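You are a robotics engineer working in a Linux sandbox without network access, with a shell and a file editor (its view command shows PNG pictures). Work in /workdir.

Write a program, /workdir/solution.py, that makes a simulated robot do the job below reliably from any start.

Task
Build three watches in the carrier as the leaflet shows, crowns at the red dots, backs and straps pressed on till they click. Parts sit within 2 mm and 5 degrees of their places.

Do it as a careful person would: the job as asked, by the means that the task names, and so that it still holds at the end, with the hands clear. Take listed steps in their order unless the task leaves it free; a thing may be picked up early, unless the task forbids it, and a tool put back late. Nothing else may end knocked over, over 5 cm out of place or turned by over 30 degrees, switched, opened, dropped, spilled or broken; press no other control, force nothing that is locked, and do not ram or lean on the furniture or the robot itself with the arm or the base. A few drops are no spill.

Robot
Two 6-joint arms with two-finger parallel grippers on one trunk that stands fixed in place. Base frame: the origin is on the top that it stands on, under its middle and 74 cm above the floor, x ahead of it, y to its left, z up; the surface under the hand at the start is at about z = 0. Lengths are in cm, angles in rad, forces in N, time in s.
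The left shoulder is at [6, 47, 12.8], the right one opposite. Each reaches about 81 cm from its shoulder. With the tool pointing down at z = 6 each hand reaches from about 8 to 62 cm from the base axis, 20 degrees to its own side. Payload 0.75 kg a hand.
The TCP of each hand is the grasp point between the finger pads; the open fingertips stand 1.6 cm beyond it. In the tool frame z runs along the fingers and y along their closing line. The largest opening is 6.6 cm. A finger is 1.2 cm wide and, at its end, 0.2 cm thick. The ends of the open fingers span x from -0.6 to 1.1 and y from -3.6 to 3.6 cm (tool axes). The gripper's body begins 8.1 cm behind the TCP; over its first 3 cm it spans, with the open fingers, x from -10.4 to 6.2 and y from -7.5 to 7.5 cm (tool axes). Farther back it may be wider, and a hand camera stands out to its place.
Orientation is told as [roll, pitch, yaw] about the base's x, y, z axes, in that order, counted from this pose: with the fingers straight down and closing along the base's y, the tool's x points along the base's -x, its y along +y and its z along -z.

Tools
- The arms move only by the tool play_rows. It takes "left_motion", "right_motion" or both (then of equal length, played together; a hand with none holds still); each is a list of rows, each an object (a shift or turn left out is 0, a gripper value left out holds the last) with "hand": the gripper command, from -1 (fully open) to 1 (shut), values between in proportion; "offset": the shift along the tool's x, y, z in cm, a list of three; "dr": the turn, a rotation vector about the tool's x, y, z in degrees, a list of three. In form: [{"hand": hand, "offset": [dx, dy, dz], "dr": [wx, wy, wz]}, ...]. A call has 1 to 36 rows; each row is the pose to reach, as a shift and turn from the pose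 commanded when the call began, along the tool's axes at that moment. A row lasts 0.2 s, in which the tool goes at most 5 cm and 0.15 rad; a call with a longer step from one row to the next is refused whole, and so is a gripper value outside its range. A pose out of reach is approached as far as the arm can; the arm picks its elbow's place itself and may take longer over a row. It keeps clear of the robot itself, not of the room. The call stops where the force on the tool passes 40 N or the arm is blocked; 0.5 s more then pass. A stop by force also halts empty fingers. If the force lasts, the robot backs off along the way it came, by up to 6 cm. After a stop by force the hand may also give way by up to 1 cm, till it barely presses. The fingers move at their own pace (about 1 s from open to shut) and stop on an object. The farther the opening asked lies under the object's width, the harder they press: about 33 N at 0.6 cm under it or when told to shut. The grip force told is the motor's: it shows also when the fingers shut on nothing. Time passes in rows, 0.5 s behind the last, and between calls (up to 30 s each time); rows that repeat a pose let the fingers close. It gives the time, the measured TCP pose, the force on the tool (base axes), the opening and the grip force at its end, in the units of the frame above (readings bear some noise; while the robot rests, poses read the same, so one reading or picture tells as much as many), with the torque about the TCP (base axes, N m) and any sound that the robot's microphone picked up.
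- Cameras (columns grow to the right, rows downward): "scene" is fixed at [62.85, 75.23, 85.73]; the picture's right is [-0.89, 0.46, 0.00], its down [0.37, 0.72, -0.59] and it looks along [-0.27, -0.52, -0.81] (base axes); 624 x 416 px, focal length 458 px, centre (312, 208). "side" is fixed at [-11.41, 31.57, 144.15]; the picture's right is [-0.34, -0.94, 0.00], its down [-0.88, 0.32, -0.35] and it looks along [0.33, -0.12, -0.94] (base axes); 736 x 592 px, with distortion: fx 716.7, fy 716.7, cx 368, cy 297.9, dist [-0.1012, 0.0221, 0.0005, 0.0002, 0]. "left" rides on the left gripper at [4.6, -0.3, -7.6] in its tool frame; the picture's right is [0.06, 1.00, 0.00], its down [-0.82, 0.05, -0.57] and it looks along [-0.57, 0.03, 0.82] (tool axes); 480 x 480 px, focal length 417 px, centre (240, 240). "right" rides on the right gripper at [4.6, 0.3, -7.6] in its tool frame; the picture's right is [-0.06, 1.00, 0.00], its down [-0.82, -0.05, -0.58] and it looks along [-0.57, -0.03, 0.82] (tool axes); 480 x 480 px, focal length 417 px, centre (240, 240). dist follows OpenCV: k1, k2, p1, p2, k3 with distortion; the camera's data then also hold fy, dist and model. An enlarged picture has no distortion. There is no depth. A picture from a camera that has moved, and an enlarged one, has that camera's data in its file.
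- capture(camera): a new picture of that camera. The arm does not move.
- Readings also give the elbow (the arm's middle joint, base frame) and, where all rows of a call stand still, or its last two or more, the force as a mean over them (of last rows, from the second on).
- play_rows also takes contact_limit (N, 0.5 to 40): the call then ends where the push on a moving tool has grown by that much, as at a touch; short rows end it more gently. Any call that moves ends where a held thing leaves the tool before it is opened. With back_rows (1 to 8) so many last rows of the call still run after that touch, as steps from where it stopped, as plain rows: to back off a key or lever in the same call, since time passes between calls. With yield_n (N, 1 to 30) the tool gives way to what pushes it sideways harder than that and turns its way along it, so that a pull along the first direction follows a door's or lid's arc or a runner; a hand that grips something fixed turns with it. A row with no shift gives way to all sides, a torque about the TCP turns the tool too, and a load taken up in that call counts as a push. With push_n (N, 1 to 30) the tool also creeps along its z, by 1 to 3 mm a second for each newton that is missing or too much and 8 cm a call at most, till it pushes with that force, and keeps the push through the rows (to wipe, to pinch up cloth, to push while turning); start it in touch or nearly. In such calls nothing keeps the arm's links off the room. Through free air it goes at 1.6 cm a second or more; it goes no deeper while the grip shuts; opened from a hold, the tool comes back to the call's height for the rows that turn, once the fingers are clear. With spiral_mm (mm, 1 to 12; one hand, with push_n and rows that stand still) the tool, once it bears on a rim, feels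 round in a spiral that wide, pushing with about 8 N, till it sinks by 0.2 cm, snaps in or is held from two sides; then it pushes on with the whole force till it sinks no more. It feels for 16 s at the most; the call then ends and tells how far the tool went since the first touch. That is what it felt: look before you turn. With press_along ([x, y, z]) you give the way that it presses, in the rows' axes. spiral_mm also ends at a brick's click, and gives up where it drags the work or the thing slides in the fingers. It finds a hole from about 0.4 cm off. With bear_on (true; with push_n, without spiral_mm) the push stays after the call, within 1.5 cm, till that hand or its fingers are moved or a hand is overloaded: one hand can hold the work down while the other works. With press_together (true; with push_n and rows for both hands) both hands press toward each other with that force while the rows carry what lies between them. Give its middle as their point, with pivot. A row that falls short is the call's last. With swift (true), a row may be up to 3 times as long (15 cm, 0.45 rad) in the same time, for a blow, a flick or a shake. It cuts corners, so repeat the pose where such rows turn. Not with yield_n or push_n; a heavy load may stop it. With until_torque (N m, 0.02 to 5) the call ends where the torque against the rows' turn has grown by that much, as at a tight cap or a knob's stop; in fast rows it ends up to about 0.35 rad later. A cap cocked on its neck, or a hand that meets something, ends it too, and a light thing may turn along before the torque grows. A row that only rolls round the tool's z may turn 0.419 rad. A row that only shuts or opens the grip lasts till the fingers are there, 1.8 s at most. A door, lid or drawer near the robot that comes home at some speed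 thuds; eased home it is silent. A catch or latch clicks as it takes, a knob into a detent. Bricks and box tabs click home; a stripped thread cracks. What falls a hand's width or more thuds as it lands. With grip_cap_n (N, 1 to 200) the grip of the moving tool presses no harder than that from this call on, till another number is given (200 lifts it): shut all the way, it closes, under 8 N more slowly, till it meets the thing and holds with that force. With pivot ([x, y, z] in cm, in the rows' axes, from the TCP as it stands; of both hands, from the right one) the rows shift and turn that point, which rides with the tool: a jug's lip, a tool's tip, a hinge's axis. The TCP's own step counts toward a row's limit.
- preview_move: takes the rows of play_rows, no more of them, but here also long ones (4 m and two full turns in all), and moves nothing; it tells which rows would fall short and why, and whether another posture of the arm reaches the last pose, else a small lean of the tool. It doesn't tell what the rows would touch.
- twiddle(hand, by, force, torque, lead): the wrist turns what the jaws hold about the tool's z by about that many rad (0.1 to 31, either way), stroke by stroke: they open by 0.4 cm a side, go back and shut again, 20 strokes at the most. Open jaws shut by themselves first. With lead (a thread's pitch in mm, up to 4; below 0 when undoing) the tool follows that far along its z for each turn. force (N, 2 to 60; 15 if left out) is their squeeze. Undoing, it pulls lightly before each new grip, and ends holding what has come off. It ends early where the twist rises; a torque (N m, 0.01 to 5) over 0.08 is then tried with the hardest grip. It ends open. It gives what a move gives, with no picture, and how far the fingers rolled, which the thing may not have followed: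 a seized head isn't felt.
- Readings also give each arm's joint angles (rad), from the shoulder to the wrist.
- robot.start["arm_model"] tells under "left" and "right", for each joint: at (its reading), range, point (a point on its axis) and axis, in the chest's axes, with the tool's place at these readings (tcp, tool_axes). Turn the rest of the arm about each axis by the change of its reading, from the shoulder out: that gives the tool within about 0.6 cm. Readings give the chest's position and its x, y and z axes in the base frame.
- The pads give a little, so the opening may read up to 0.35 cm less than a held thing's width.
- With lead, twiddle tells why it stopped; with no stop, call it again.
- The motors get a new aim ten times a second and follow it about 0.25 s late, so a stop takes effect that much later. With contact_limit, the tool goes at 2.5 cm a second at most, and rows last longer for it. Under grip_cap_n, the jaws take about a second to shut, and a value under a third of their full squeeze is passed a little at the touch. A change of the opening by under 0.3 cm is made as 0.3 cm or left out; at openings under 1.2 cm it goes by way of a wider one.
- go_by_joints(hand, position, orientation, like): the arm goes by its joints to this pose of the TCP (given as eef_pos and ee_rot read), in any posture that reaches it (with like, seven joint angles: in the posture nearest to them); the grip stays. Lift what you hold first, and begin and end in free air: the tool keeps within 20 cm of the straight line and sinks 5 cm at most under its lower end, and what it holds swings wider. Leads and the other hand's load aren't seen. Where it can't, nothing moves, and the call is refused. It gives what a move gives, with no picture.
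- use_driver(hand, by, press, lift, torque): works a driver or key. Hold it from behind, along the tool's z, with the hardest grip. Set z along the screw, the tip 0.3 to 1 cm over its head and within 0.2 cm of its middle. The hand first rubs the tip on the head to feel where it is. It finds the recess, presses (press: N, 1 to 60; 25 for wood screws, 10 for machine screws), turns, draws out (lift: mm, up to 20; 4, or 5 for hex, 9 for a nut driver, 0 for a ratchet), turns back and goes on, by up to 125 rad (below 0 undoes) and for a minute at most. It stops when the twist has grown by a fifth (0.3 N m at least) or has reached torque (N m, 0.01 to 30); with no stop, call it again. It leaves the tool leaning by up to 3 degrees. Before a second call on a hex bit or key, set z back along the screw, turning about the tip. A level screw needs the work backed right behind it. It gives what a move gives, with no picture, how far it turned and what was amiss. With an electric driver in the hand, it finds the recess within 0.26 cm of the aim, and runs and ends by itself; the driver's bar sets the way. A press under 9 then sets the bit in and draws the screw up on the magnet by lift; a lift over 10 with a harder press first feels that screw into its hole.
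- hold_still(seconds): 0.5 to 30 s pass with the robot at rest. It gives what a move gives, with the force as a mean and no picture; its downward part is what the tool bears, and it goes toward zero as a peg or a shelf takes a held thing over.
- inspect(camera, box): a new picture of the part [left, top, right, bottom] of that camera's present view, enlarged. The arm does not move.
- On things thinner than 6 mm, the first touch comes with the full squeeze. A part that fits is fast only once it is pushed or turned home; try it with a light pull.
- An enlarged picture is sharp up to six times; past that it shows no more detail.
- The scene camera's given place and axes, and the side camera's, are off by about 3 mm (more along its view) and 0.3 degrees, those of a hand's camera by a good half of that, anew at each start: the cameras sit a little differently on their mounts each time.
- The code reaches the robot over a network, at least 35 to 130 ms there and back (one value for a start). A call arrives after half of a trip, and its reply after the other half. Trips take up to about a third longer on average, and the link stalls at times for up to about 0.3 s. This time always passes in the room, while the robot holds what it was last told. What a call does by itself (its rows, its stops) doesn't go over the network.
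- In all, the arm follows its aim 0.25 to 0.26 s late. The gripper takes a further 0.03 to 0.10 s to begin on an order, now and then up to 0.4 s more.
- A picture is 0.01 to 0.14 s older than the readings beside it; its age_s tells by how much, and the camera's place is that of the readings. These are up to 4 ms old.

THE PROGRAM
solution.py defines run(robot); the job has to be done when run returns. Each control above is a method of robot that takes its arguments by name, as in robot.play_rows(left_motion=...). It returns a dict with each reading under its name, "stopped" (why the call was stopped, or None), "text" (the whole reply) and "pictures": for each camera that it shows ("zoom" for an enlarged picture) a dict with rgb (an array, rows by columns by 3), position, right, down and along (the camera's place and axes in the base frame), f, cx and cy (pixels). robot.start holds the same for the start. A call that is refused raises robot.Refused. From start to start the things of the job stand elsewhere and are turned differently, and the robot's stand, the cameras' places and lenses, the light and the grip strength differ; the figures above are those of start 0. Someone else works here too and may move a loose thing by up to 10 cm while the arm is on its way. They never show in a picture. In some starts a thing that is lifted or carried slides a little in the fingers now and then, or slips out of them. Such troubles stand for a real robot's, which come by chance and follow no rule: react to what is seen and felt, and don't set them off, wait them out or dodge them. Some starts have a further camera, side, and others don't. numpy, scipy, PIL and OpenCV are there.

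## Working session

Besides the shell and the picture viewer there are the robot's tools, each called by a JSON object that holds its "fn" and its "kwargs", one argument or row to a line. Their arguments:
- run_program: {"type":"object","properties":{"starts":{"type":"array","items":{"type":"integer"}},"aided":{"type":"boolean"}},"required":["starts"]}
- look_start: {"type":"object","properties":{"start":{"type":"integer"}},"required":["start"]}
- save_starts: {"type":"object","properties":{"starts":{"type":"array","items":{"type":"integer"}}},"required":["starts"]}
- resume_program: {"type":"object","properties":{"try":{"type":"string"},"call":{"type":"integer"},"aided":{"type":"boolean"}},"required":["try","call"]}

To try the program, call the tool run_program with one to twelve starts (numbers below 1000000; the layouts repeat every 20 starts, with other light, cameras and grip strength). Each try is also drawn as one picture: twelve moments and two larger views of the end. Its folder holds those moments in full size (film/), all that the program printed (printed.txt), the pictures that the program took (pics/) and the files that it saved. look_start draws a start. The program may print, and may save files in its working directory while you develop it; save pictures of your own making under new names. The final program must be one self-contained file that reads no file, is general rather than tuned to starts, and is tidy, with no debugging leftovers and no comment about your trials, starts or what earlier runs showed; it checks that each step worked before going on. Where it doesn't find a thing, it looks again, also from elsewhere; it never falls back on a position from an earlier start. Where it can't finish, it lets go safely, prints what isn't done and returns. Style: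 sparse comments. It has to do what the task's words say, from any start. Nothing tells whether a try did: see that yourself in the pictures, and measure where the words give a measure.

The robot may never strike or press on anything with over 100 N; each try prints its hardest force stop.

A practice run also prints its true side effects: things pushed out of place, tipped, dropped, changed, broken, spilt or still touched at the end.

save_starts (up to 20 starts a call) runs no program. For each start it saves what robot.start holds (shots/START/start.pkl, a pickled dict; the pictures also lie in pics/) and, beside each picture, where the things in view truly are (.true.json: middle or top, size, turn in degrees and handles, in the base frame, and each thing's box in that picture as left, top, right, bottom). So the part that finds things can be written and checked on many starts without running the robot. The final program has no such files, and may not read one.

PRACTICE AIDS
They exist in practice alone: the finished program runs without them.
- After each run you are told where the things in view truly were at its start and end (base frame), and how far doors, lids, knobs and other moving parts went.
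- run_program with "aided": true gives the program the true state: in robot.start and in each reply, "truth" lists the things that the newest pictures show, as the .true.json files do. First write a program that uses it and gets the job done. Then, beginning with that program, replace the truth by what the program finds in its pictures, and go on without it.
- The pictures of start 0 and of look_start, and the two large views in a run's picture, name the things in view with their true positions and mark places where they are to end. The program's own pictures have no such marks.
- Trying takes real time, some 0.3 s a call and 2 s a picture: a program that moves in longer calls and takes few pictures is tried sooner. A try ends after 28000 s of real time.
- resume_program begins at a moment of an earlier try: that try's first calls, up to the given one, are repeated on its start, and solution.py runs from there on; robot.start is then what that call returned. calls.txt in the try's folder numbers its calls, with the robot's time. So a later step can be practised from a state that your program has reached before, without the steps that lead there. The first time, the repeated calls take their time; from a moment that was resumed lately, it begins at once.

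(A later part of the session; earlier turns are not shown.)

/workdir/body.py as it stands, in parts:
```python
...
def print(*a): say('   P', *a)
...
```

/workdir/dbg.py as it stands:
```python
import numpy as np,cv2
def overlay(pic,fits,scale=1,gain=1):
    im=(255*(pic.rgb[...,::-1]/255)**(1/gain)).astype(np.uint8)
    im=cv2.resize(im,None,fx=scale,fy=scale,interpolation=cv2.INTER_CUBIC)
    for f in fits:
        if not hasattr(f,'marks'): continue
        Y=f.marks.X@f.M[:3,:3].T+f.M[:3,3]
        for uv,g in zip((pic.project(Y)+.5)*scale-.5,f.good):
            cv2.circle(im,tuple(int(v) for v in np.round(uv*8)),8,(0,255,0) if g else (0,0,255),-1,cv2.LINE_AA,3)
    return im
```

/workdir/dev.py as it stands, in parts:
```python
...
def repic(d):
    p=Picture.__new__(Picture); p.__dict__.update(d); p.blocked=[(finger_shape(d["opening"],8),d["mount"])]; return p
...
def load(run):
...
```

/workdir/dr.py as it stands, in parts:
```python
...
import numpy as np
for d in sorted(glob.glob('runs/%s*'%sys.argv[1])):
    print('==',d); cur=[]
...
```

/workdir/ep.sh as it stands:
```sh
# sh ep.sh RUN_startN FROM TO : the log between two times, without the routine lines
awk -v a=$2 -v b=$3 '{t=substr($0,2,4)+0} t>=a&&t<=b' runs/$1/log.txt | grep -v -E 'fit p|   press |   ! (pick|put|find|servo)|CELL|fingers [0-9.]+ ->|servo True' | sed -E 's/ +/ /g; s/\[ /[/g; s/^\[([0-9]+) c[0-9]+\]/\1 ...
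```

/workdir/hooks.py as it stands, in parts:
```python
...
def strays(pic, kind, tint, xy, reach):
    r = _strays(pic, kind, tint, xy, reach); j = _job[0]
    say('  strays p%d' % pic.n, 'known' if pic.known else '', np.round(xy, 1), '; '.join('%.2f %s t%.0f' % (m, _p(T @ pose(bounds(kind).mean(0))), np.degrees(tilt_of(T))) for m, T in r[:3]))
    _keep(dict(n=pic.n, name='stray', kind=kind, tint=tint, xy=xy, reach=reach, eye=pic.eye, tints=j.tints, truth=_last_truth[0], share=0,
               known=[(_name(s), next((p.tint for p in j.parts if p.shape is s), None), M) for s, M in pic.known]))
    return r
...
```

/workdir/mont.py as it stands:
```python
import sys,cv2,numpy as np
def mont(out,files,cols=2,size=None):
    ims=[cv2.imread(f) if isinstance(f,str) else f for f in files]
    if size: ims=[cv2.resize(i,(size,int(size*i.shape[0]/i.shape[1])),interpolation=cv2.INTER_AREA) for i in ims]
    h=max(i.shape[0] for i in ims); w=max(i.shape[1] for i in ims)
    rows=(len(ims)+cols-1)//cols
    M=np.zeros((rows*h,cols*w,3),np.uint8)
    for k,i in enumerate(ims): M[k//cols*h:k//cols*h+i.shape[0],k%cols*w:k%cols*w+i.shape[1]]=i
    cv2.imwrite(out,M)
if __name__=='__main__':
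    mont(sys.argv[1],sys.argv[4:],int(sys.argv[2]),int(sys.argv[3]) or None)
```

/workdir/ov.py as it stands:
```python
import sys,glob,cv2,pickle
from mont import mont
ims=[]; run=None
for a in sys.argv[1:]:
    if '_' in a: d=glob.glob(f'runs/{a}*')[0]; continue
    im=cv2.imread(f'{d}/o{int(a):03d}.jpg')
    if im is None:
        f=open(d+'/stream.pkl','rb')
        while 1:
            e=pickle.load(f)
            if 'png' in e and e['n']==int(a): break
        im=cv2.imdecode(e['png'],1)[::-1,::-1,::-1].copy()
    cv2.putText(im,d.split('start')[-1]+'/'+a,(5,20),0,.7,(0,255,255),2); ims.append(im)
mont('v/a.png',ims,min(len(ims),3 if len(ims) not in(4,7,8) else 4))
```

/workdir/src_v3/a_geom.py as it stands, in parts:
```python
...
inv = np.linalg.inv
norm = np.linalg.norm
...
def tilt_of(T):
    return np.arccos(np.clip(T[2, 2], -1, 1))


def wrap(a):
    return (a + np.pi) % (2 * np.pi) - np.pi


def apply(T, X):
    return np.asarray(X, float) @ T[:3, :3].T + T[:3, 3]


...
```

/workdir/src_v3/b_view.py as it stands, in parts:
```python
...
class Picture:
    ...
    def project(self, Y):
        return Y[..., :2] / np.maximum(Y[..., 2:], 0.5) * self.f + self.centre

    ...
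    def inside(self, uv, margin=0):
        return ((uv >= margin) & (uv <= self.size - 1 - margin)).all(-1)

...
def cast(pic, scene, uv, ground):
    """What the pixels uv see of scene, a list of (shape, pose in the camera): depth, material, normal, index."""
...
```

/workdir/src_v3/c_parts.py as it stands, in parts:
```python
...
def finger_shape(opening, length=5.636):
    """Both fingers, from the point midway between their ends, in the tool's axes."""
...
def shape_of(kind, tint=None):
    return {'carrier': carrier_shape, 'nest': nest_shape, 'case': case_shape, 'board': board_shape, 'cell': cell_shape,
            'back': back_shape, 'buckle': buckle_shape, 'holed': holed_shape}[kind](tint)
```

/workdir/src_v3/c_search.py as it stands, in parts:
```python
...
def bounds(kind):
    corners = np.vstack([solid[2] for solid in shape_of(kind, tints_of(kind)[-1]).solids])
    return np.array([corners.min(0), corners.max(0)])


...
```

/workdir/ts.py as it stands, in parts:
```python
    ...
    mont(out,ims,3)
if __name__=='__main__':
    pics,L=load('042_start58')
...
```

```bash
cd /workdir && f(){ echo "-- $1 $2"; sh ep.sh 044_start$1 $2 $3 | grep -v -E 'strays|guess|TRUTH|EVENT|put seat' | cut -c1-100 | head -${4:-16}; }; f 62 2150 2338; f 62 2338 2903 36; f 64 864 1076; f 65 100 221; f 65 711 1074 8; f 65 1323 1500
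```

```text
-- 62 2150
2150 seen p447 holed [0.04 -0.06 0.1 ] [1. 0.5 -0.7] True
2150 pressed holed strap pink True
2150 INSTALL holed strap pink True real 2055 MB 241
2158 FOUND holed strap black [29.99 -47.07 1.43 -83.94] p448
2172 picked holed strap black right heading 90 lean 0 opening 2.15 7.9 [0.05 0. -0.06] [0. -0.2 -0. 
2177 P the right arm was stopped: HARNESS drop
2223 P the holed strap black is not where it was let go
2267 P the holed strap black is not where it was let go
2313 P the holed strap black is not where it was let go
2338 ! GAVE UP holed strap black too many views black [28.8, -4.7, 1.2] y-84.0 t1; white [34.9, -27.
2338 P gave up holed strap black
-- 62 2338
2338 ! GAVE UP holed strap black too many views black [28.8, -4.7, 1.2] y-84.0 t1; white [34.9, -27.
2338 P gave up holed strap black
2346 FOUND holed strap white [29.77 -28.56 0.9 -83.96] p473
2361 picked holed strap white right heading 90 lean 12 opening 2.14 8.1 [0.14 -0. 0.02] [0. 0.1 0. ]
2364 P the right arm was stopped: HARNESS drop
2397 seen p482 holed [7.16 -2.26 1.28] [-9.9 -8.5 11.9] away
2397 FOUND holed strap white [7.12 0.17 1.64 12.73] p482
2413 picked holed strap white right heading 90 lean 6 opening 2.14 8.4 [-0.08 -0. -0.08] [0. -0.2 -0
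2424 servo False p490 [0.07 0.09 0.55] [0.2 0.4 -0.1] r 47
2431 servo False p494 [0.1 0.17 0.58] [0.6 -0.1 0.2] r 48
2441 servo False p498 [0.12 0.08 0.58] [0.5 -0.3 0.1] r 47
2448 servo False p502 [0.14 0.12 0.59] [0.7 -0.4 0.2] r 48
2448 P the holed strap white did not go down into its place
2461 servo False p507 [0.19 0.12 0.59] [0.7 -0.5 0.2] r 48
2469 servo False p511 [0.13 0.34 0.61] [1.1 -0.5 0.3] r 48
2476 servo False p515 [0.1 0.25 0.58] [0.9 -0.1 0.1] r 48
2485 servo False p519 [0.09 0.15 0.6 ] [0.6 -0.3 -0.1] r 48
2485 P the holed strap white did not go down into its place
2532 seen p524 holed [3.43 -15.25 0.14] [-2.3 -6.8 -3.4] away
2532 FOUND holed strap white [3.56 -12.87 0.5 -2.67] p524
2550 picked holed strap white left heading 90 lean 12 opening 2.18 8.5 [0.16 0. -0.12] [0. 0. 0.]
2566 seen p532 holed [0.07 0.47 0.13] [0.2 0.4 0.4] False
2580 servo False p537 [0.01 -0.01 -0.18] [0.2 0. 0.1] r 58
2580 P the fingers did not get down round the holed strap white
2598 picked holed strap white left heading 90 lean 18 opening 2.17 9.1 [-0.06 -0. -0.08] [-0. -0.2 0
2608 P the carrier is not where it was
2625 seen p548 holed [-4.04 1.06 -0.58] [-1.9 -0.2 -0. ] away
2625 put [-4. 2.8]
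2641 picked holed strap white left heading 90 lean 12 opening 2.14 8.5 [-0.09 -0. -0.09] [-0. 0.1 -0
2666 P the holed strap white has slid in the fingers
2683 seen p562 holed [-3.8 0.47 -0.7 ] [-1.5 0.1 -0.7] away
2683 put [-4. 2.8]
2700 picked holed strap white left heading 90 lean 12 opening 2.14 9.1 [0.01 -0. -0.04] [-0. 0.1 -0.
2708 P the holed strap white has slid in the fingers
2725 seen p573 holed [-3.86 0.46 -0.68] [-2.5 0.5 -0.8] away
2725 put [-4. 2.8]
-- 64 864
864 seen p214 cell [-0.02 0.08 -0.03] [-1. 0.3 0.5] True
864 nudged cell pink proud -0.00
864 INSTALL cell pink True real 849 MB 202
870 FOUND back pink [29.79 -29.38 1.38 -103.88] p216
887 picked back pink right heading 180 lean 0 opening 4.44 6.4 [0.04 -0. -0.1 ] [-0. -0. 0.]
904 seen p226 back [-0.08 -0.01 0.05] [0.2 0.1 -0.2] True
924 seen p230 back [-0.07 -0.01 -0.11] [0.2 0.4 -0.1] True
924 pressed back pink True
924 INSTALL back pink True real 904 MB 206
931 FOUND buckle strap pink [47.14 -30.04 1.38 -103.4 ] p231
946 picked buckle strap pink right heading 90 lean 0 opening 2.14 8.1 [0.15 -0. -0.06] [-0. -0.1 -0.
949 P the right arm was stopped: HARNESS drop
974 FOUND buckle strap pink [37.47 -16.03 0.76 -104.85] p239
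987 servo False p245 [-0.16 0.09 0.32] [0.5 -0.2 -0.2] r 43
987 P the fingers did not get down round the buckle strap pink
1010 FOUND buckle strap pink [37.44 -16.15 0.74 -104.92] p249
-- 65 100
120 FOUND case black [29.48 42.62 -0.03 96.32] p21
129 P the case black is not where it was seen
154 FOUND case black [29.47 42.73 0.15 90.02] p26
158 P the case black is not where it was seen
183 FOUND case black [29.47 42.67 0.07 94.03] p31
196 picked case black left heading -0 lean 0 opening 4.54 8.3 [-0.03 0. -0.04] [-0. -0.1 0. ]
199 P the left arm was stopped: HARNESS drop
221 ! GAVE UP case black too many views black [29.6, 37.2, 0.9] y67.0 t9; white [26.1, 21.3, 0.5] y1
221 P gave up case black
-- 65 711
711 seen p154 cell [-0. 0. -0.07] [0. 0.5 0.4] True
711 nudged cell white proud 0.02
711 INSTALL cell white True real 695 MB 191
722 FOUND back pink [21.97 -36.63 1.51 -78.91] p156
734 picked back pink right heading 180 lean 0 opening 4.45 7.0 [-0.06 -0. -0.08] [0. -0.4 0. ]
747 seen p163 back [-0.07 0.02 0.23] [0. 0. -0.5] True
774 seen p166 back [-0.04 -0.02 0.18] [0. 0.4 -0.2] True
774 pressed back pink False
-- 65 1323
1323 seen p262 buckle [-0.01 0.07 -0.08] [0.7 -0.3 -0.3] True
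1323 pressed buckle strap pink True
1323 INSTALL buckle strap pink True real 1433 MB 203
1345 FOUND buckle strap white [36.12 -21.92 1.08 -78.41] p264
1358 picked buckle strap white right heading 90 lean 0 opening 2.14 8.0 [-0.01 -0. 0.03] [-0. 0.1 0.
1360 P the right arm was stopped: HARNESS drop
1388 FOUND buckle strap white [33.79 -16.01 0.06 -97.57] p271
1405 picked buckle strap white right heading 90 lean 0 opening 2.14 8.6 [-0.04 -0. -0.05] [-0. 0.5 -
1407 P the right arm was stopped: stopped in row 7 (right hand): the held thing left the tool; the c
1432 FOUND buckle strap white [34.82 -14.29 0.57 -87.62] p279
1449 servo False p285 [-0.07 0.22 0.34] [0.8 -0.3 -0.2] r 42
1449 P the fingers did not get down round the buckle strap white
1472 FOUND buckle strap white [35.06 -14.09 0.68 -87.73] p289
1485 servo False p294 [-0.05 -0.05 0.47] [0.1 -0.2 0.8] r 41
1485 P the fingers did not get down round the buckle strap white
1500 ! GAVE UP buckle strap white too many views black [35.0, -40.3, 1.4] y-78.0 t0; white [29.8, -1
```

```bash
cd /workdir && f(){ echo "-- $1 $2"; sh ep.sh 044_start$1 $2 $3 | grep -v -E 'strays|guess|EVENT|put seat' | cut -c1-120 | head -${4:-16}; }; f 65 774 1074 24; sh ep.sh 044_start62 2177 2224 | cut -c1-140; python ov.py 044_start62 455 456 457 044_start64 239 245 044_start65 22 24 279 285 2>&1 | tail -1
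```

```text
-- 65 774
774 seen p166 back [-0.04 -0.02 0.18] [0. 0.4 -0.2] True
774 pressed back pink False
802 seen p169 back [-0.03 -0.02 0.2 ] [-0. 0.3 -0.2] True
802 pressed back pink False
824 seen p172 back [-0.04 -0.01 0.18] [-0.1 0.4 0. ] True
824 pressed back pink False
850 seen p175 back [-0.05 -0.02 0.2 ] [-0.1 0.4 -0. ] True
850 pressed back pink False
862 picked back pink right heading 180 lean 0 opening 4.45 7.9 [0.02 -0. -0.08] [-0. -0.1 0. ]
864 P the right arm was stopped: HARNESS drop
870 TRUTH back black [23.1, -43.4, 1.6] y-78.0 t0; white [20.0, -28.7, 1.6] y-78.0 t0; pink [32.4, -5.3, 2.3] y-77.0 t26
903 seen p183 back [-2.72 2.36 -0.19] [-13.5 -22.3 10.2] away
903 FOUND back pink [5.34 2.31 0.62 10.15] p183
921 picked back pink left heading -0 lean 6 opening 4.46 6.1 [0.08 -0. -0.01] [-0. -0.3 0. ]
935 seen p191 back [-3.81 -9.3 -1.36] [0.3 0.6 0.3] away
935 put [4. -9.4]
954 picked back pink right heading 180 lean 0 opening 4.45 7.0 [-0.04 -0. 0.08] [-0. -0.3 -0. ]
970 seen p198 back [-0.06 0.01 0.22] [0.1 0.1 -0.2] True
992 seen p201 back [-0.04 0.01 0.17] [-0.1 0.5 -0.1] True
992 pressed back pink False
1019 seen p204 back [-0.03 -0.02 0.2 ] [0. 0.3 -0. ] True
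1019 pressed back pink False
1047 seen p207 back [-0.04 -0.02 0.2 ] [0.1 0.3 -0.1] True
1047 pressed back pink False
2177 EVENT HARNESS drop ['heard: thud']
2177 P the right arm was stopped: HARNESS drop
2183 TRUTH holed black [28.8, -4.7, 1.2] y-84.0 t1; white [34.9, -27.2, 1.3] y-86.0 t0; pink [43.3, -8.1, 2.1] y-91.0 t0 trail [[2
2188 strays p452 [26.7 -8.1] 1.78 [29.88 -4.55 1.29 -82.82] t3; 1.57 [29.09 -4.76 1.66 -83.09] t2; 1.41 [28.45 -4.86 1.73 -81.35] 
2197 strays p453 known [26.7 -8.1] 1.62 [29.65 -4.7 0.89 -82.97] t5
2203 strays p454 known [26.7 -8.1] 1.70 [29.71 -4.69 1.2 -82.55] t5; 1.29 [28.23 -4.91 1.48 -82.51] t5; 1.13 [33.6 -4.23 1.36 97.8
2203 guess [23.81 -5.46 1.29 -82.55]
2214 strays p455 known [29.7 -4.7] 1.30 [28.8 -5.64 1.43 -86.97] t2; 1.25 [29.42 -5.57 1.51 -89.35] t9; 0.59 [30.03 -6.88 1.82 -90
2223 P the holed strap black is not where it was let go
2223 TRUTH holed black [28.8, -4.7, 1.2] y-84.0 t1; white [34.9, -27.2, 1.3] y-86.0 t0; pink [43.3, -8.1, 2.1] y-91.0 t0 trail [[2
```

View /workdir/v/a.png

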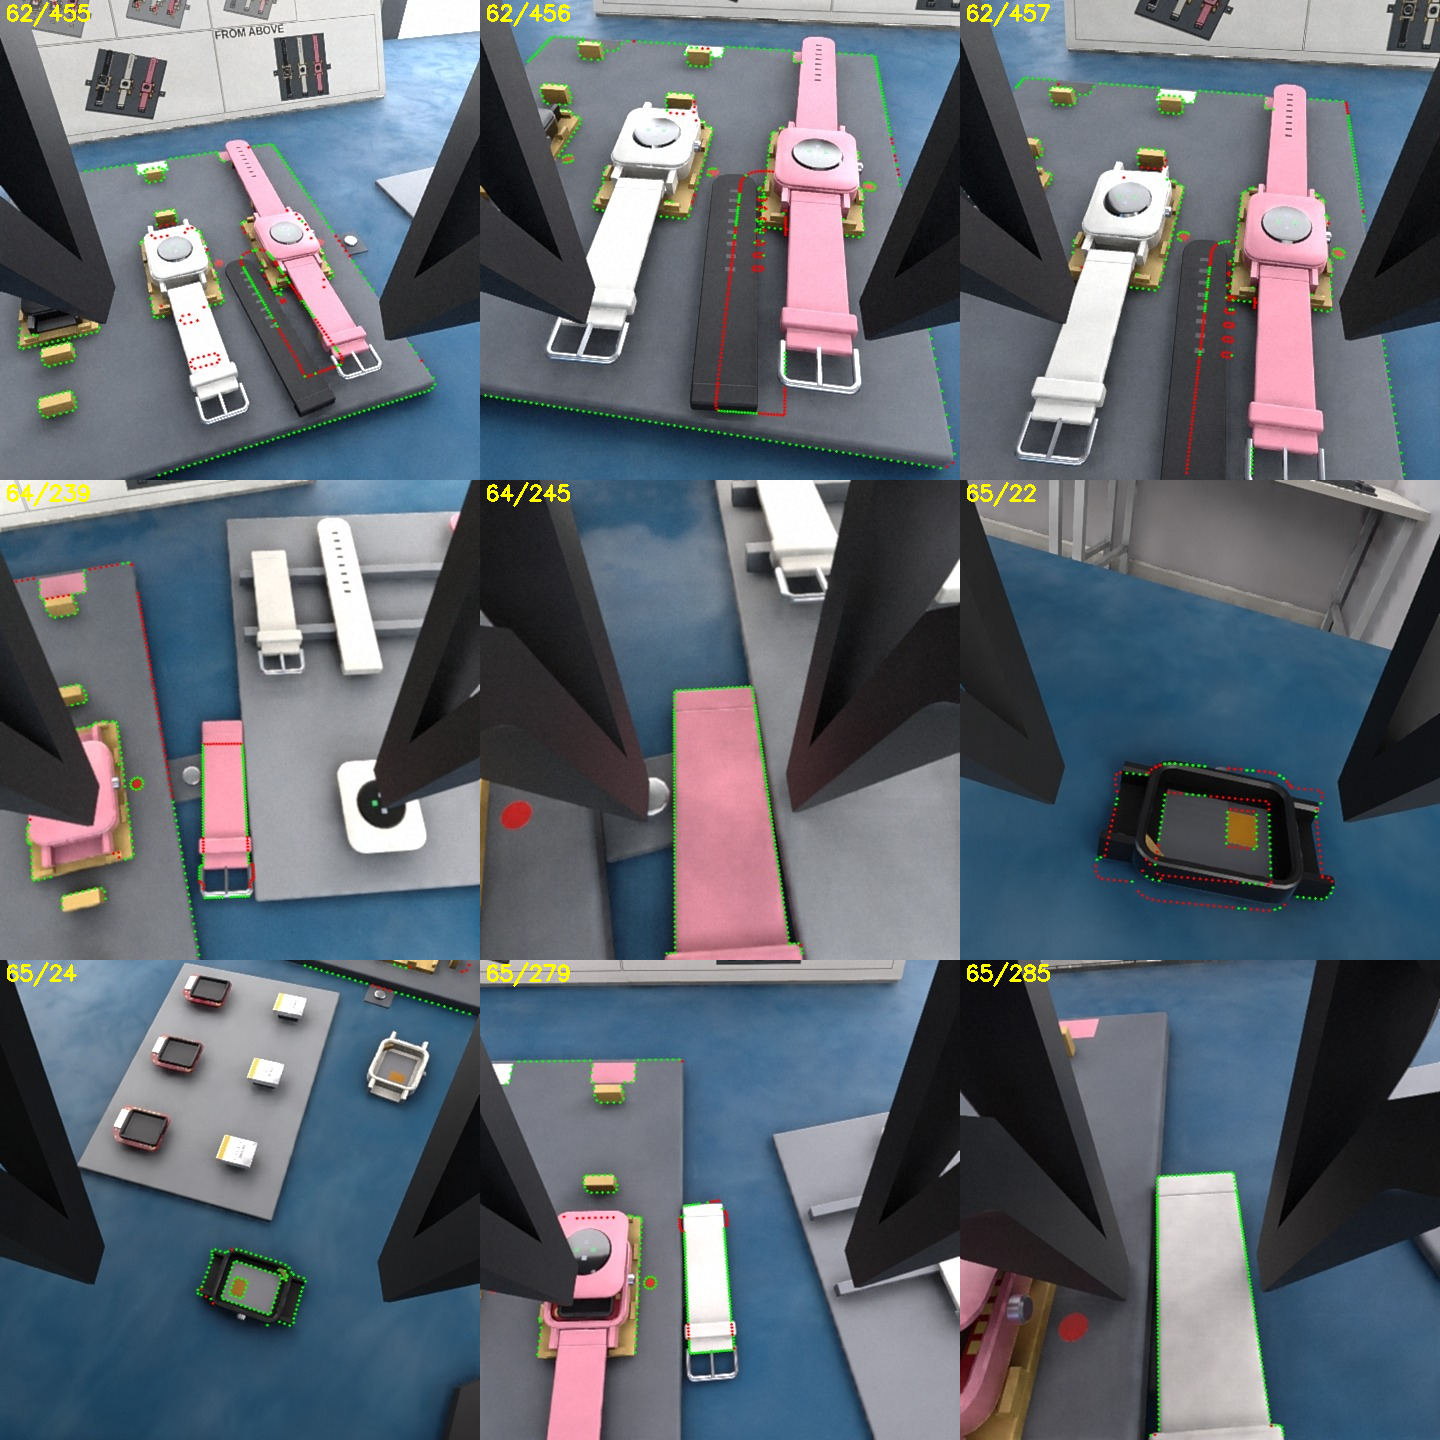

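```bash
cd /workdir && f(){ echo "-- $1 $2"; sh ep.sh 044_start$1 $2 $3 | grep -v -E 'strays|guess|EVENT|put seat|TRUTH' | cut -c1-90 | sed 's/the //g'| tail -n +4 | head -${4:-16}; }; f 68 750 984 12; f 68 1536 1711 12; f 68 3039 3400 16; f 70 410 900 24; f 70 1717 2193 20; f 72 440 600 10; grep -E 'fingers 0.00' runs/044_start62/log.txt | awk '{t=substr($0,2,4)+0} t>630&&t<780' | cut -c1-60
```

```text
-- 68 750
791 seen p153 board [0.02 -0.01 0.05] [-0.1 0.2 0.5] True
791 INSTALL board white True real 775 MB 176
802 FOUND cell pink [42.85 13.85 1.1 -87.43] p154
818 picked cell pink left heading 90 lean 0 opening 2.05 7.0 [0.07 -0. 0.08] [-0. -0.3 -0.
819 P left arm was stopped: HARNESS drop
844 FOUND cell pink [43.12 13.69 1.2 -88.06] p164
853 P cell pink is not where it was seen
881 FOUND cell pink [43.3 14.51 0.72 -87.34] p174
897 picked cell pink left heading -90 lean 0 opening 2.05 8.5 [0. 0. 0.09] [-0. -0.5 0. ]
901 P left arm was stopped: stopped in row 13 (left hand): held thing left too
942 seen p192 cell [-13.99 -6.9 -0.69] [-3.4 -2.4 2.2] away
942 FOUND cell pink [-6.17 -6.81 -0.37 1.91] p193
-- 68 1536
1594 FOUND cell white [42.68 28.98 1.53 -85.54] p512
1594 FOUND cell white [42.68 28.98 1.53 -85.54] p512
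1598 P cell white is not where it was seen
1628 FOUND cell white [42.72 28.73 1.69 -87.15] p520
1646 picked cell white left heading 90 lean 0 opening 2.05 7.9 [0.03 -0. -0.07] [0. 0.2 -0
1658 servo False p542 [0.13 -0.14 0.38] [-0.2 -0.1 -0.6] r 52
1667 servo False p550 [0.09 -0.15 0.38] [-0.5 -0.3 0.1] r 52
1675 servo False p558 [0.01 -0.11 0.38] [-0.6 -0.3 0. ] r 52
1684 servo False p566 [0.09 -0.25 0.42] [-0.3 -0.1 -0.2] r 52
1684 P cell white did not go down into its place
1689 P left arm was stopped: HARNESS drop
1711 ! GAVE UP cell white too many views silver [24.8, -0.6, 1.6] y-90.0 t24; silver [25.3
-- 68 3039
3047 FOUND holed strap pink [37.64 -40.5 1.23 -69.52] p875
3062 picked holed strap pink right heading 90 lean 0 opening 2.13 8.9 [-0.09 0. -0.12] [-0
3066 P right arm was stopped: HARNESS drop
3093 FOUND holed strap pink [37.16 -27.16 1.57 -85.9 ] p883
3107 servo False p888 [-0.01 0.01 0.11] [0.2 -0.1 -0.1] r 38
3107 P fingers did not get down round holed strap pink
3131 FOUND holed strap pink [37.01 -27.27 1.55 -86.12] p892
3144 picked holed strap pink right heading 90 lean 0 opening 2.13 8.8 [0.08 0. -0.06] [0. 
3159 seen p900 holed [-12.06 -14.41 -0.75] [-0.6 1.9 0. ] away
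3159 put [-4. -12.]
3175 servo False p906 [-0.08 0.06 0.3 ] [0.1 0.1 -0.3] r 50
3175 P fingers did not get down round holed strap pink
3190 servo False p911 [-0.1 0.04 0.16] [0.7 0.1 0.4] r 51
3190 P fingers did not get down round holed strap pink
3206 servo False p917 [-0. 0.11 0.27] [0.6 -0.3 0.2] r 50
3206 P fingers did not get down round holed strap pink
-- 70 410
430 picked board black left heading 90 lean 0 opening 2.56 4.4 [0.06 -0. -0.03] [-0. -0. 0
434 P left arm was stopped: HARNESS drop
464 FOUND board black [50.57 19.77 1.49 -93.67] p89
480 picked board black left heading 90 lean 0 opening 2.54 8.8 [-0.04 -0. -0.07] [0. -0.3 
499 servo False p98 [0.14 -0.29 0.68] [-1. -0.7 0.5] r 49
517 servo False p102 [0.06 -0.1 0.27] [-0.2 0.1 0.1] r 49
522 servo False p105 [0.12 -0.26 0.68] [-1. -0.8 0.2] r 49
541 servo False p109 [0.02 -0.09 0.28] [-0.5 0. 0.1] r 49
546 servo False p112 [0.07 -0.24 0.66] [-0.7 -0.7 0.2] r 49
564 servo False p116 [0.01 -0.07 0.27] [-0.2 -0.1 0.3] r 49
569 servo False p119 [0.1 -0.21 0.65] [-0.8 -0.6 0.4] r 49
569 P board black did not go down into its place
591 seen p124 board [4.03 -6.56 -0.64] [0.9 0.3 0.3] away
591 put [-4. -6.5]
609 picked board black left heading 90 lean 0 opening 2.56 8.1 [-0.07 -0. -0.03] [0. -0.1 
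622 servo False p133 [0.05 -0.23 0.66] [-0.7 -0.7 0.2] r 49
641 servo False p137 [0.03 -0.05 0.26] [-0.4 -0.4 0.2] r 49
646 servo False p140 [0.1 -0.24 0.65] [-0.9 -0.6 0.2] r 49
664 servo False p144 [0.05 -0.05 0.28] [-0.4 0.1 -0.1] r 49
669 servo False p147 [0.09 -0.24 0.67] [-0.9 -0.6 0. ] r 49
688 servo False p151 [0.03 -0.06 0.28] [-0.4 -0.1 0.2] r 49
693 servo False p154 [0.1 -0.23 0.66] [-0.7 -0.5 0.2] r 49
693 P board black did not go down into its place
715 seen p159 board [3.93 -6.55 -0.63] [0.7 0.2 1.2] away
-- 70 1717
1724 FOUND back black [27.11 -36.94 1.41 -101.03] p435
1741 picked back black right heading 180 lean 0 opening 4.46 6.7 [-0.02 0. -0.07] [-0. 1.5
1743 P right arm was stopped: HARNESS drop
1769 FOUND back black [26.55 -35. 0.8 -98.25] p443
1784 picked back black right heading 180 lean 0 opening 4.45 8.1 [0.08 -0. 0.07] [-0. -0.2
1797 seen p450 back [11.85 -9.49 -1.25] [0.2 -0.6 0.1] away
1797 put [4. -9.4]
1820 picked back black left heading 180 lean 6 opening 4.45 7.9 [-0.04 -0. 0.02] [0. -0.1 
1840 servo False p461 [0.22 -0.11 0.38] [-0.7 -0.8 0.1] r 49
1858 servo False p467 [0.16 -0.06 0.27] [-0.6 -0.6 0.4] r 49
1864 servo False p471 [0.16 -0.07 0.3 ] [-1. -0.8 -0.2] r 49
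1872 servo False p475 [0.21 -0.22 0.35] [-1. -0.5 0.1] r 49
1872 P back black did not go down into its place
1886 servo False p480 [0.23 -0.27 0.48] [-0.5 -0.6 0. ] r 49
1894 servo False p484 [0.09 -0.11 0.51] [-0.5 -0.4 0.3] r 49
1904 servo False p488 [0.15 -0.14 0.53] [-0.8 -0.5 0. ] r 49
1912 servo False p492 [0.14 -0.18 0.53] [-0.7 -0.5 0.2] r 49
1912 P back black did not go down into its place
1948 seen p497 back [3.91 -6.72 -0.9 ] [-21.9 -3.6 -1.6] away
1948 FOUND back black [-4.06 -6.66 -0.09 -1.61] p497
-- 72 440
474 INSTALL board black True real 475 MB 174
481 FOUND board white [45.06 38.03 1.64 -95.31] p108
502 picked board white left heading 90 lean 0 opening 2.54 8.2 [-0.04 -0. -0.03] [-0. -0.2
504 P left arm was stopped: HARNESS drop
528 FOUND board white [44.44 36.31 1.28 -97.88] p117
532 P board white is not where it was seen
552 FOUND board white [44.41 36.28 1.34 -97.6 ] p122
556 P board white is not where it was seen
576 FOUND board white [44.39 36.3 1.38 -98.11] p127
581 P board white is not where it was seen
[ 644 c359]    fingers 0.00 -> 0.0 4.7 [28.79  5.81  2.18 -2
[ 669 c375]    fingers 0.00 -> 0.0 3.4 [ 28.68   6.09   2.14
[ 723 c408]    fingers 0.00 -> 0.08 0.1 [28.55  5.98  2.02 -
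[ 746 c422]    fingers 0.00 -> 0.0 8.1 [ 28.52   5.98   2.04
[ 768 c436]    fingers 0.00 -> 0.02 0.1 [28.5   6.1   2.07 -
```

```bash
cd /workdir && python ov.py 044_start70 94 98 461 044_start62 122 124 044_start72 117 118 044_start68 542 906 2>&1 | tail -1; sh ep.sh 044_start70 0 300 | grep -E 'seen|picked|FOUND|put' | cut -c1-100
```

```text
34 FOUND case pink [30.8 35.65 0.41 -141.8 ] p4
49 picked case pink left heading -0 lean 6 opening 4.54 9.1 [0.02 0. 0.1 ] [0. -0.4 0. ]
88 FOUND case pink [30.71 31.55 0.36 -138.02] p11
102 picked case pink left heading -0 lean 6 opening 4.54 8.0 [0.06 0. 0.09] [0. 0.1 -0. ]
116 seen p18 case [-4.08 -8.54 -0.4 ] [0.3 -0.5 -0.1] away
116 put [4. -8.6]
136 picked case pink right heading 180 lean 0 opening 4.54 8.9 [-0.03 -0. 0.05] [-0. 0.1 0. ]
164 seen p31 case [-0.03 0.05 0. ] [0.2 0.5 0. ] True
164 put seat
176 FOUND case black [19.17 26.09 0.15 -123.79] p32
188 picked case black left heading -0 lean 0 opening 4.54 9.3 [-0.07 -0. -0.02] [0. -0. -0.]
204 seen p40 case [0.01 0.02 -0.08] [0.3 -1.5 0.2] True
204 put seat
212 FOUND case white [32.55 21.81 -0.04 72.33] p41
224 picked case white left heading -0 lean 6 opening 4.55 8.5 [0.05 0. 0.05] [-0. 0.1 0. ]
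253 FOUND case white [32.73 21.37 -0.15 70.36] p48
266 picked case white left heading -0 lean 6 opening 4.54 8.9 [-0.07 -0. 0.06] [0. -0.3 -0. ]
288 seen p57 case [-0.01 0.01 0.01] [0.2 -0.3 0.1] True
288 put seat
296 FOUND board pink [50.33 35.42 1.31 -93.3 ] p58
```

View /workdir/v/a.png

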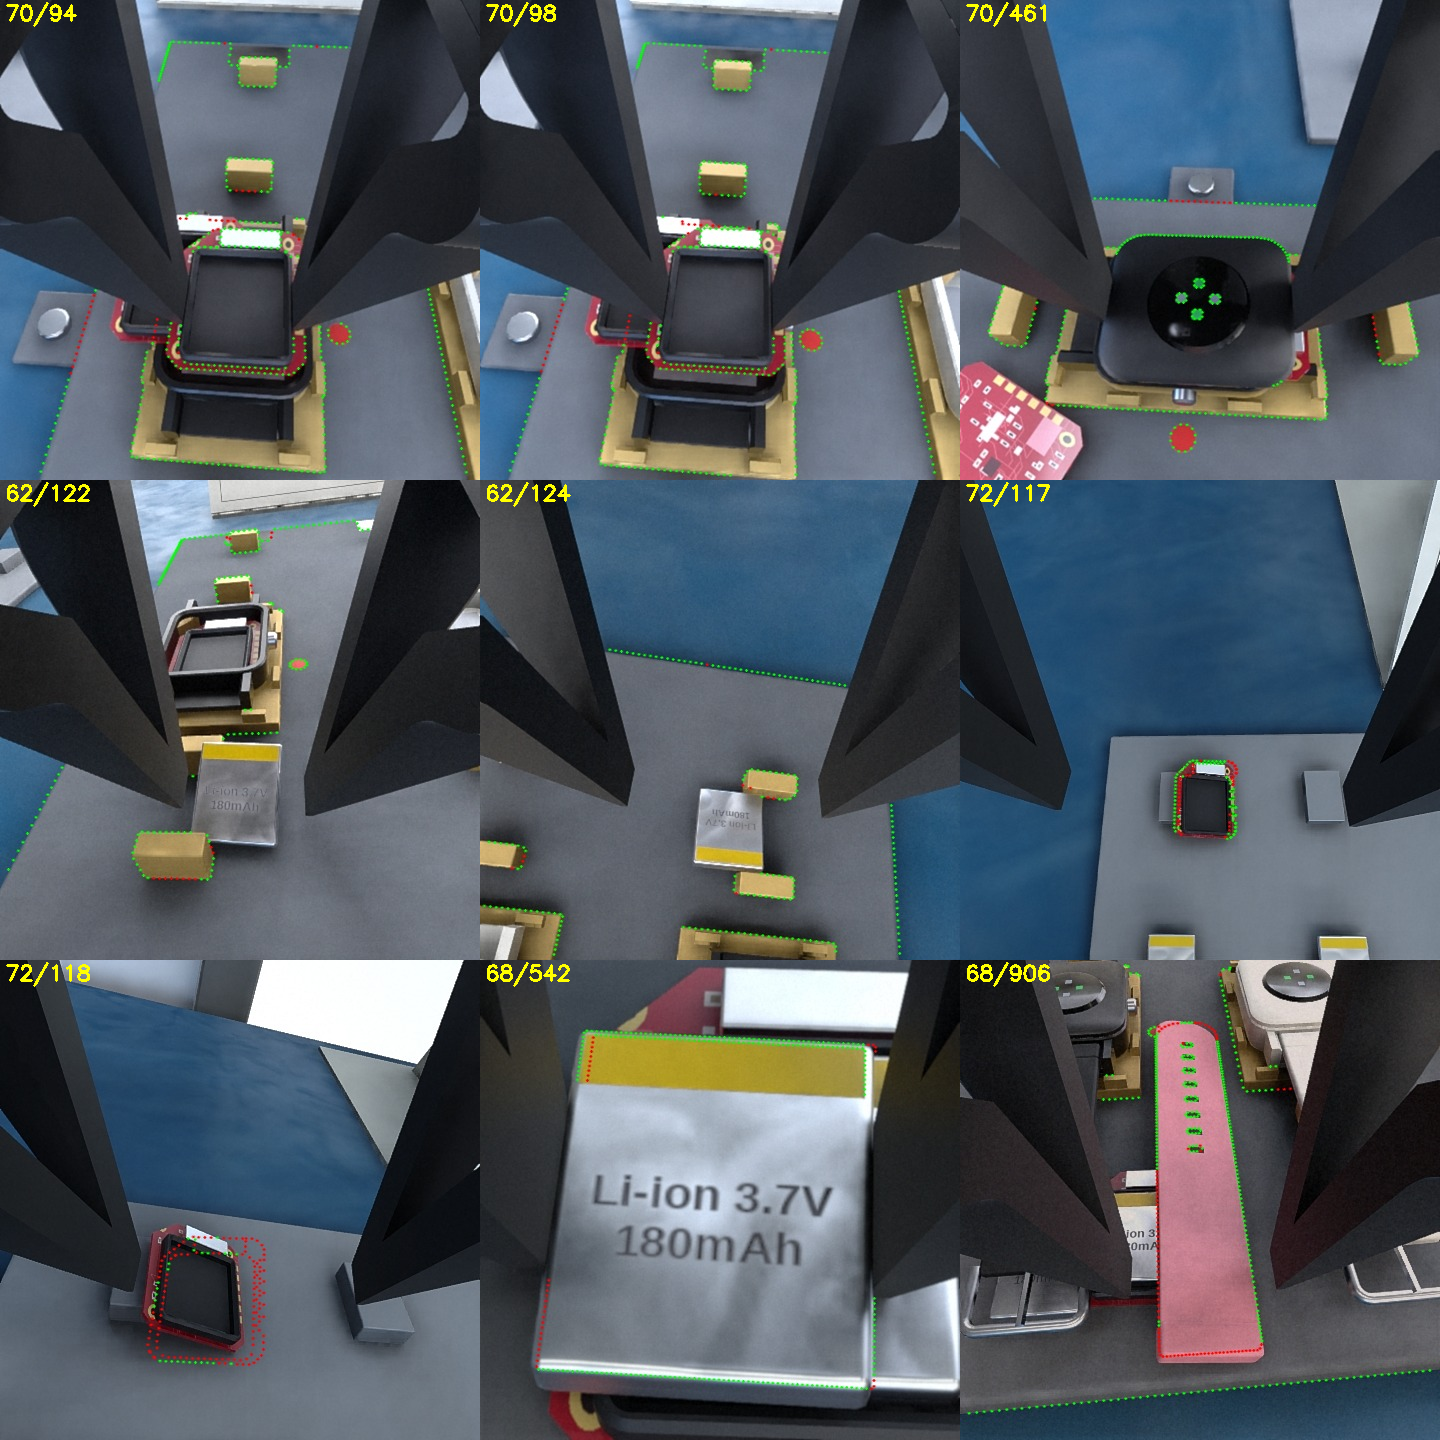

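```bash
cd /workdir && cat > sd.py <<'E'
# dataset of stray views with truth
from dev import *
from scipy.spatial.transform import Rotation
def records(run):
    out=[]
    for d in sorted(glob.glob('runs/%s*'%run)):
        r=d.split('/')[-1]; pics,L=load(r)
        for e in L:
            if e['name']!='stray' or not e['truth']: continue
            e['run']=r; e['pic']=pics[e['n']]; out.append(e)
    return out
def rp(e):
    p=repic(e['pic']); p.eye=e['eye']
    p.known=[(shape_of('carrier',e['tints']) if n=='carrier' else finger_shape(e['pic']['opening'],8) if n=='?' else shape_of(n,t),M) for n,t,M in e['known']]
    return p
def mine(e):
    c=[x for x in e['truth'] if e['kind'] in x['name'] and (e['tint'] is None or e['tint'] in x['name'])]
    return sorted(c,key=lambda x:norm(np.subtract(x['centre'][:2],e['xy'])))
if __name__=='__main__':
    R=records(sys.argv[1]); pickle.dump(R,open('rec_%s.pkl'%sys.argv[1],'wb')); print(len(R),R[0]['truth'][0])
E
python sd.py 044; cat > t16.py <<'E'
from sd import *
R=pickle.load(open('rec_044.pkl','rb')); best={}
for e in R:
    for x in mine(e)[:3]:
        if (x.get('tilt') or 0)>90:
            p=rp(e); Y=apply(inv(p.eye),x['centre']); uv=p.project(Y)
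            if p.inside(uv,70) and cast(p,p.blocked,uv[None],'mat')[3][0]<0: best.setdefault((e['run'],e['kind'],e['tint']),[]).append((Y[2],e['n'],uv,p))
ims=[]
for k,v in best.items():
    v.sort(key=lambda a:a[0])
    for z,n,uv,p in (v[0],v[len(v)//2]):
        r=int((7 if k[1] in('holed','buckle') else 3.6)*417/z); im=cv2.getRectSubPix((255*(p.rgb[...,::-1]/255)**0.8).astype(np.uint8),(2*r,2*r),(float(uv[0]),float(uv[1])))[::-1,::-1]
        im=cv2.resize(im,(300,300),interpolation=cv2.INTER_CUBIC); cv2.putText(im,'%s:%d %s'%(k[0][-2:],n,k[1]),(3,15),0,.5,(0,255,255),1); ims.append(im)
mont('v/a.png',ims,5)
E
python t16.py
```

```text
677 {'name': 'black watch case', 'centre': [31.9, 29.4, 0.5], 'size': [4.2, 6.3, 1.0], 'yaw': -96.0, 'tilt': 0, 'foot_top_z': [0.0, 1.1]}
```

View /workdir/v/a.png

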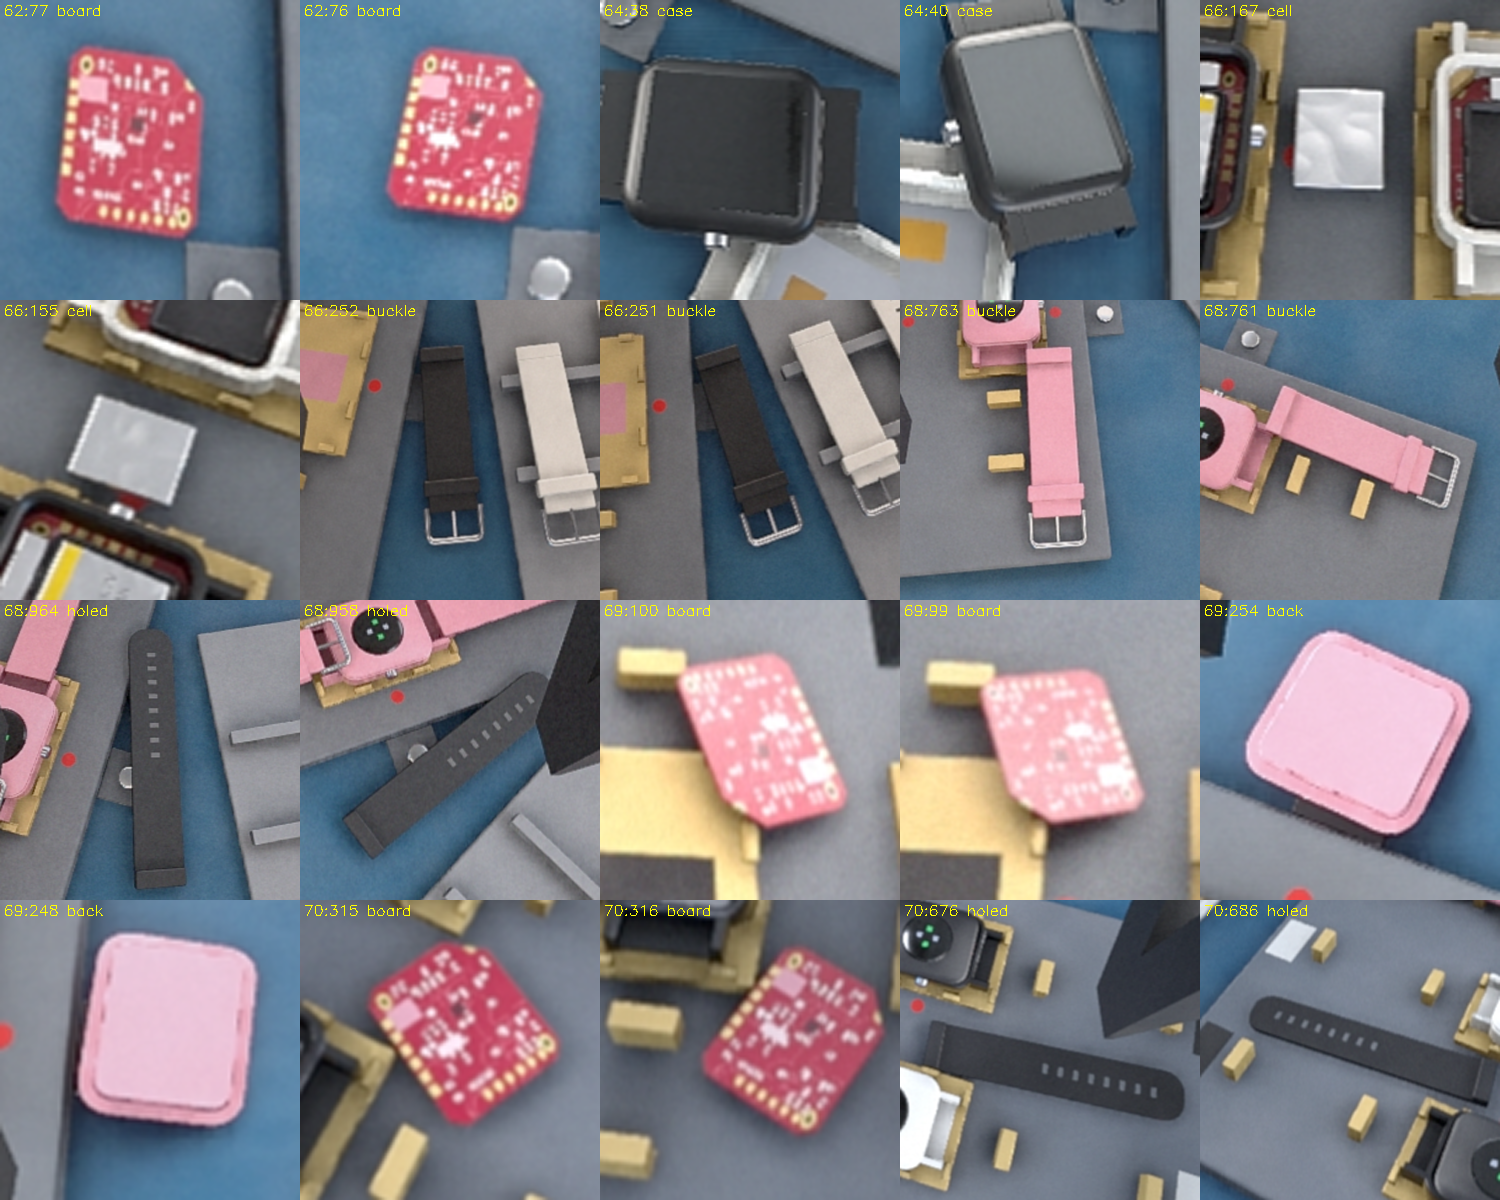

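```bash
cd /workdir && cat > te.py <<'E'
# python te.py RUN [kind]: the stray detector against the truth
from sd import *
from multiprocessing import Pool
cv2.setNumThreads(1)
R=pickle.load(open('rec_%s.pkl'%sys.argv[1],'rb'))
G={}
for e in R:
    m=mine(e)
    if not m or (len(sys.argv)>2 and e['kind'] not in sys.argv[2]): continue
    x=m[0]; p=rp(e); uv=p.project(apply(inv(p.eye),x['centre']))
    if norm(np.subtract(x['centre'][:2],e['xy']))<e['reach']-1 and p.inside(uv,25) and cast(p,p.blocked,uv[None],'mat')[3][0]<0:
        g=G.setdefault((e['run'][-2:],e['kind'],e['tint'],tuple(np.round(x['centre'][:2])),x['tilt']),[])
        if len(g)<4: g.append(e)
def one(e):
    p=rp(e); t=time.time(); r=strays(p,e['kind'],e['tint'],e['xy'],e['reach']); t=time.time()-t
    right=wrong=0; tilt=0
    for m,T in r:
        c=apply(T,bounds(e['kind']).mean(0)); ok=other=False
        for i,x in enumerate(mine(e)):
            if norm(c[:2]-x['centre'][:2])<1.8:
                flip=(x['tilt'] or 0)>90
                yaw=np.degrees(np.arctan2(T[1,0],T[0,0])); d=abs(wrap(rad(yaw-x['yaw'])))
                if e['kind']=='back' or (flip and e['kind']=='cell'): d=min(d,np.pi-d)
                good=d<0.45 and flip==(T[2,2]<0)
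                if i==0: ok=good
                else: other=True
        if ok:
            if m>right: right,tilt=m,np.degrees(tilt_of(T))
        elif not other: wrong=max(wrong,m)
    return right,wrong,tilt,t
if __name__=='__main__':
    keys=list(G); flat_=[e for k in keys for e in G[k]]
    with Pool(2) as P: res=P.map(one,flat_,4)
    it=iter(res); n=ok=0; miss=0
    for k in keys:
        rs=[next(it) for _ in G[k]]; good=[r[0]>1.15 and r[0]>r[1] for r in rs]; n+=len(rs); ok+=sum(good); miss+=not any(good)
        if sum(good)<len(rs)*0.7: print(k[0],k[1],k[2],'t%s'%k[4],' '.join('p%d %.2f/%.2f t%.0f'%(e['n'],*r[:3]) for e,r in zip(G[k],rs)))
    print('views',n,'good',ok,'groups',len(keys),'missed',miss,'time %.2f'%np.mean([r[3] for r in res]))
E
time python te.py 044
```

```text
62 board None t180 p74 0.00/0.00 t0 p75 0.00/0.00 t0 p76 0.00/0.00 t0 p77 0.00/0.00 t0
62 buckle black t15 p376 1.64/1.43 t3 p377 1.65/1.68 t17 p378 1.67/1.66 t18
64 case black t167 p37 0.00/0.77 t0 p38 0.00/0.00 t0 p39 0.00/0.78 t0 p40 0.00/0.66 t0
65 board None t0 p58 0.99/0.00 t3 p59 1.00/0.00 t25 p60 0.71/0.00 t19 p61 0.72/0.00 t19
66 cell None t180 p144 0.00/1.59 t0 p145 0.00/1.06 t0 p146 0.00/1.32 t0 p147 0.00/1.52 t0
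66 buckle black t177 p249 0.00/1.47 t0 p250 0.00/1.65 t0 p251 0.00/1.69 t0 p252 0.00/1.25 t0
68 board None t0 p131 0.92/0.00 t3 p132 0.98/0.00 t3 p133 0.95/0.00 t17 p134 0.90/0.00 t5
68 cell None t1 p452 1.11/1.39 t22 p453 1.04/0.00 t18 p454 1.77/1.25 t20 p455 1.79/0.00 t18
68 cell None t24 p567 0.00/0.00 t0 p568 0.80/0.74 t34 p569 0.89/0.00 t0
68 buckle pink t171 p760 0.00/1.95 t0 p761 0.00/1.99 t0 p762 0.00/1.99 t0 p763 0.00/1.82 t0
68 holed black t168 p958 0.00/1.22 t0 p959 0.00/1.39 t0 p960 0.00/1.13 t0 p963 0.00/1.23 t0
68 holed white t8 p1006 1.54/1.80 t12 p1007 1.32/1.72 t7 p1008 0.00/1.78 t0
69 case black t0 p32 1.28/0.51 t4 p33 1.17/0.00 t2 p34 1.05/0.00 t28 p35 0.84/0.00 t4
69 board None t163 p97 0.00/0.00 t0 p98 0.00/0.00 t0 p99 0.00/0.00 t0 p100 0.00/0.00 t0
69 back pink t164 p245 0.00/0.87 t0 p246 0.00/0.95 t0 p247 0.00/0.91 t0 p248 0.00/0.97 t0
70 board None t0 p85 1.40/0.00 t1 p86 1.08/0.00 t15 p87 1.01/0.00 t25
70 board None t17 p298 0.93/0.00 t21 p299 1.14/0.00 t22 p300 1.26/0.00 t23 p301 0.87/0.00 t3
70 board None t180 p314 0.00/0.00 t0 p315 0.00/0.00 t0 p316 0.00/0.00 t0 p317 0.00/0.00 t0
70 holed black t180 p676 0.00/1.80 t0 p677 0.00/1.76 t0 p678 0.00/1.59 t0 p679 0.00/1.59 t0
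views 440 good 367 groups 117 missed 14 time 0.72
real	2m40.420s
user	5m15.553s
sys	0m0.730s
```

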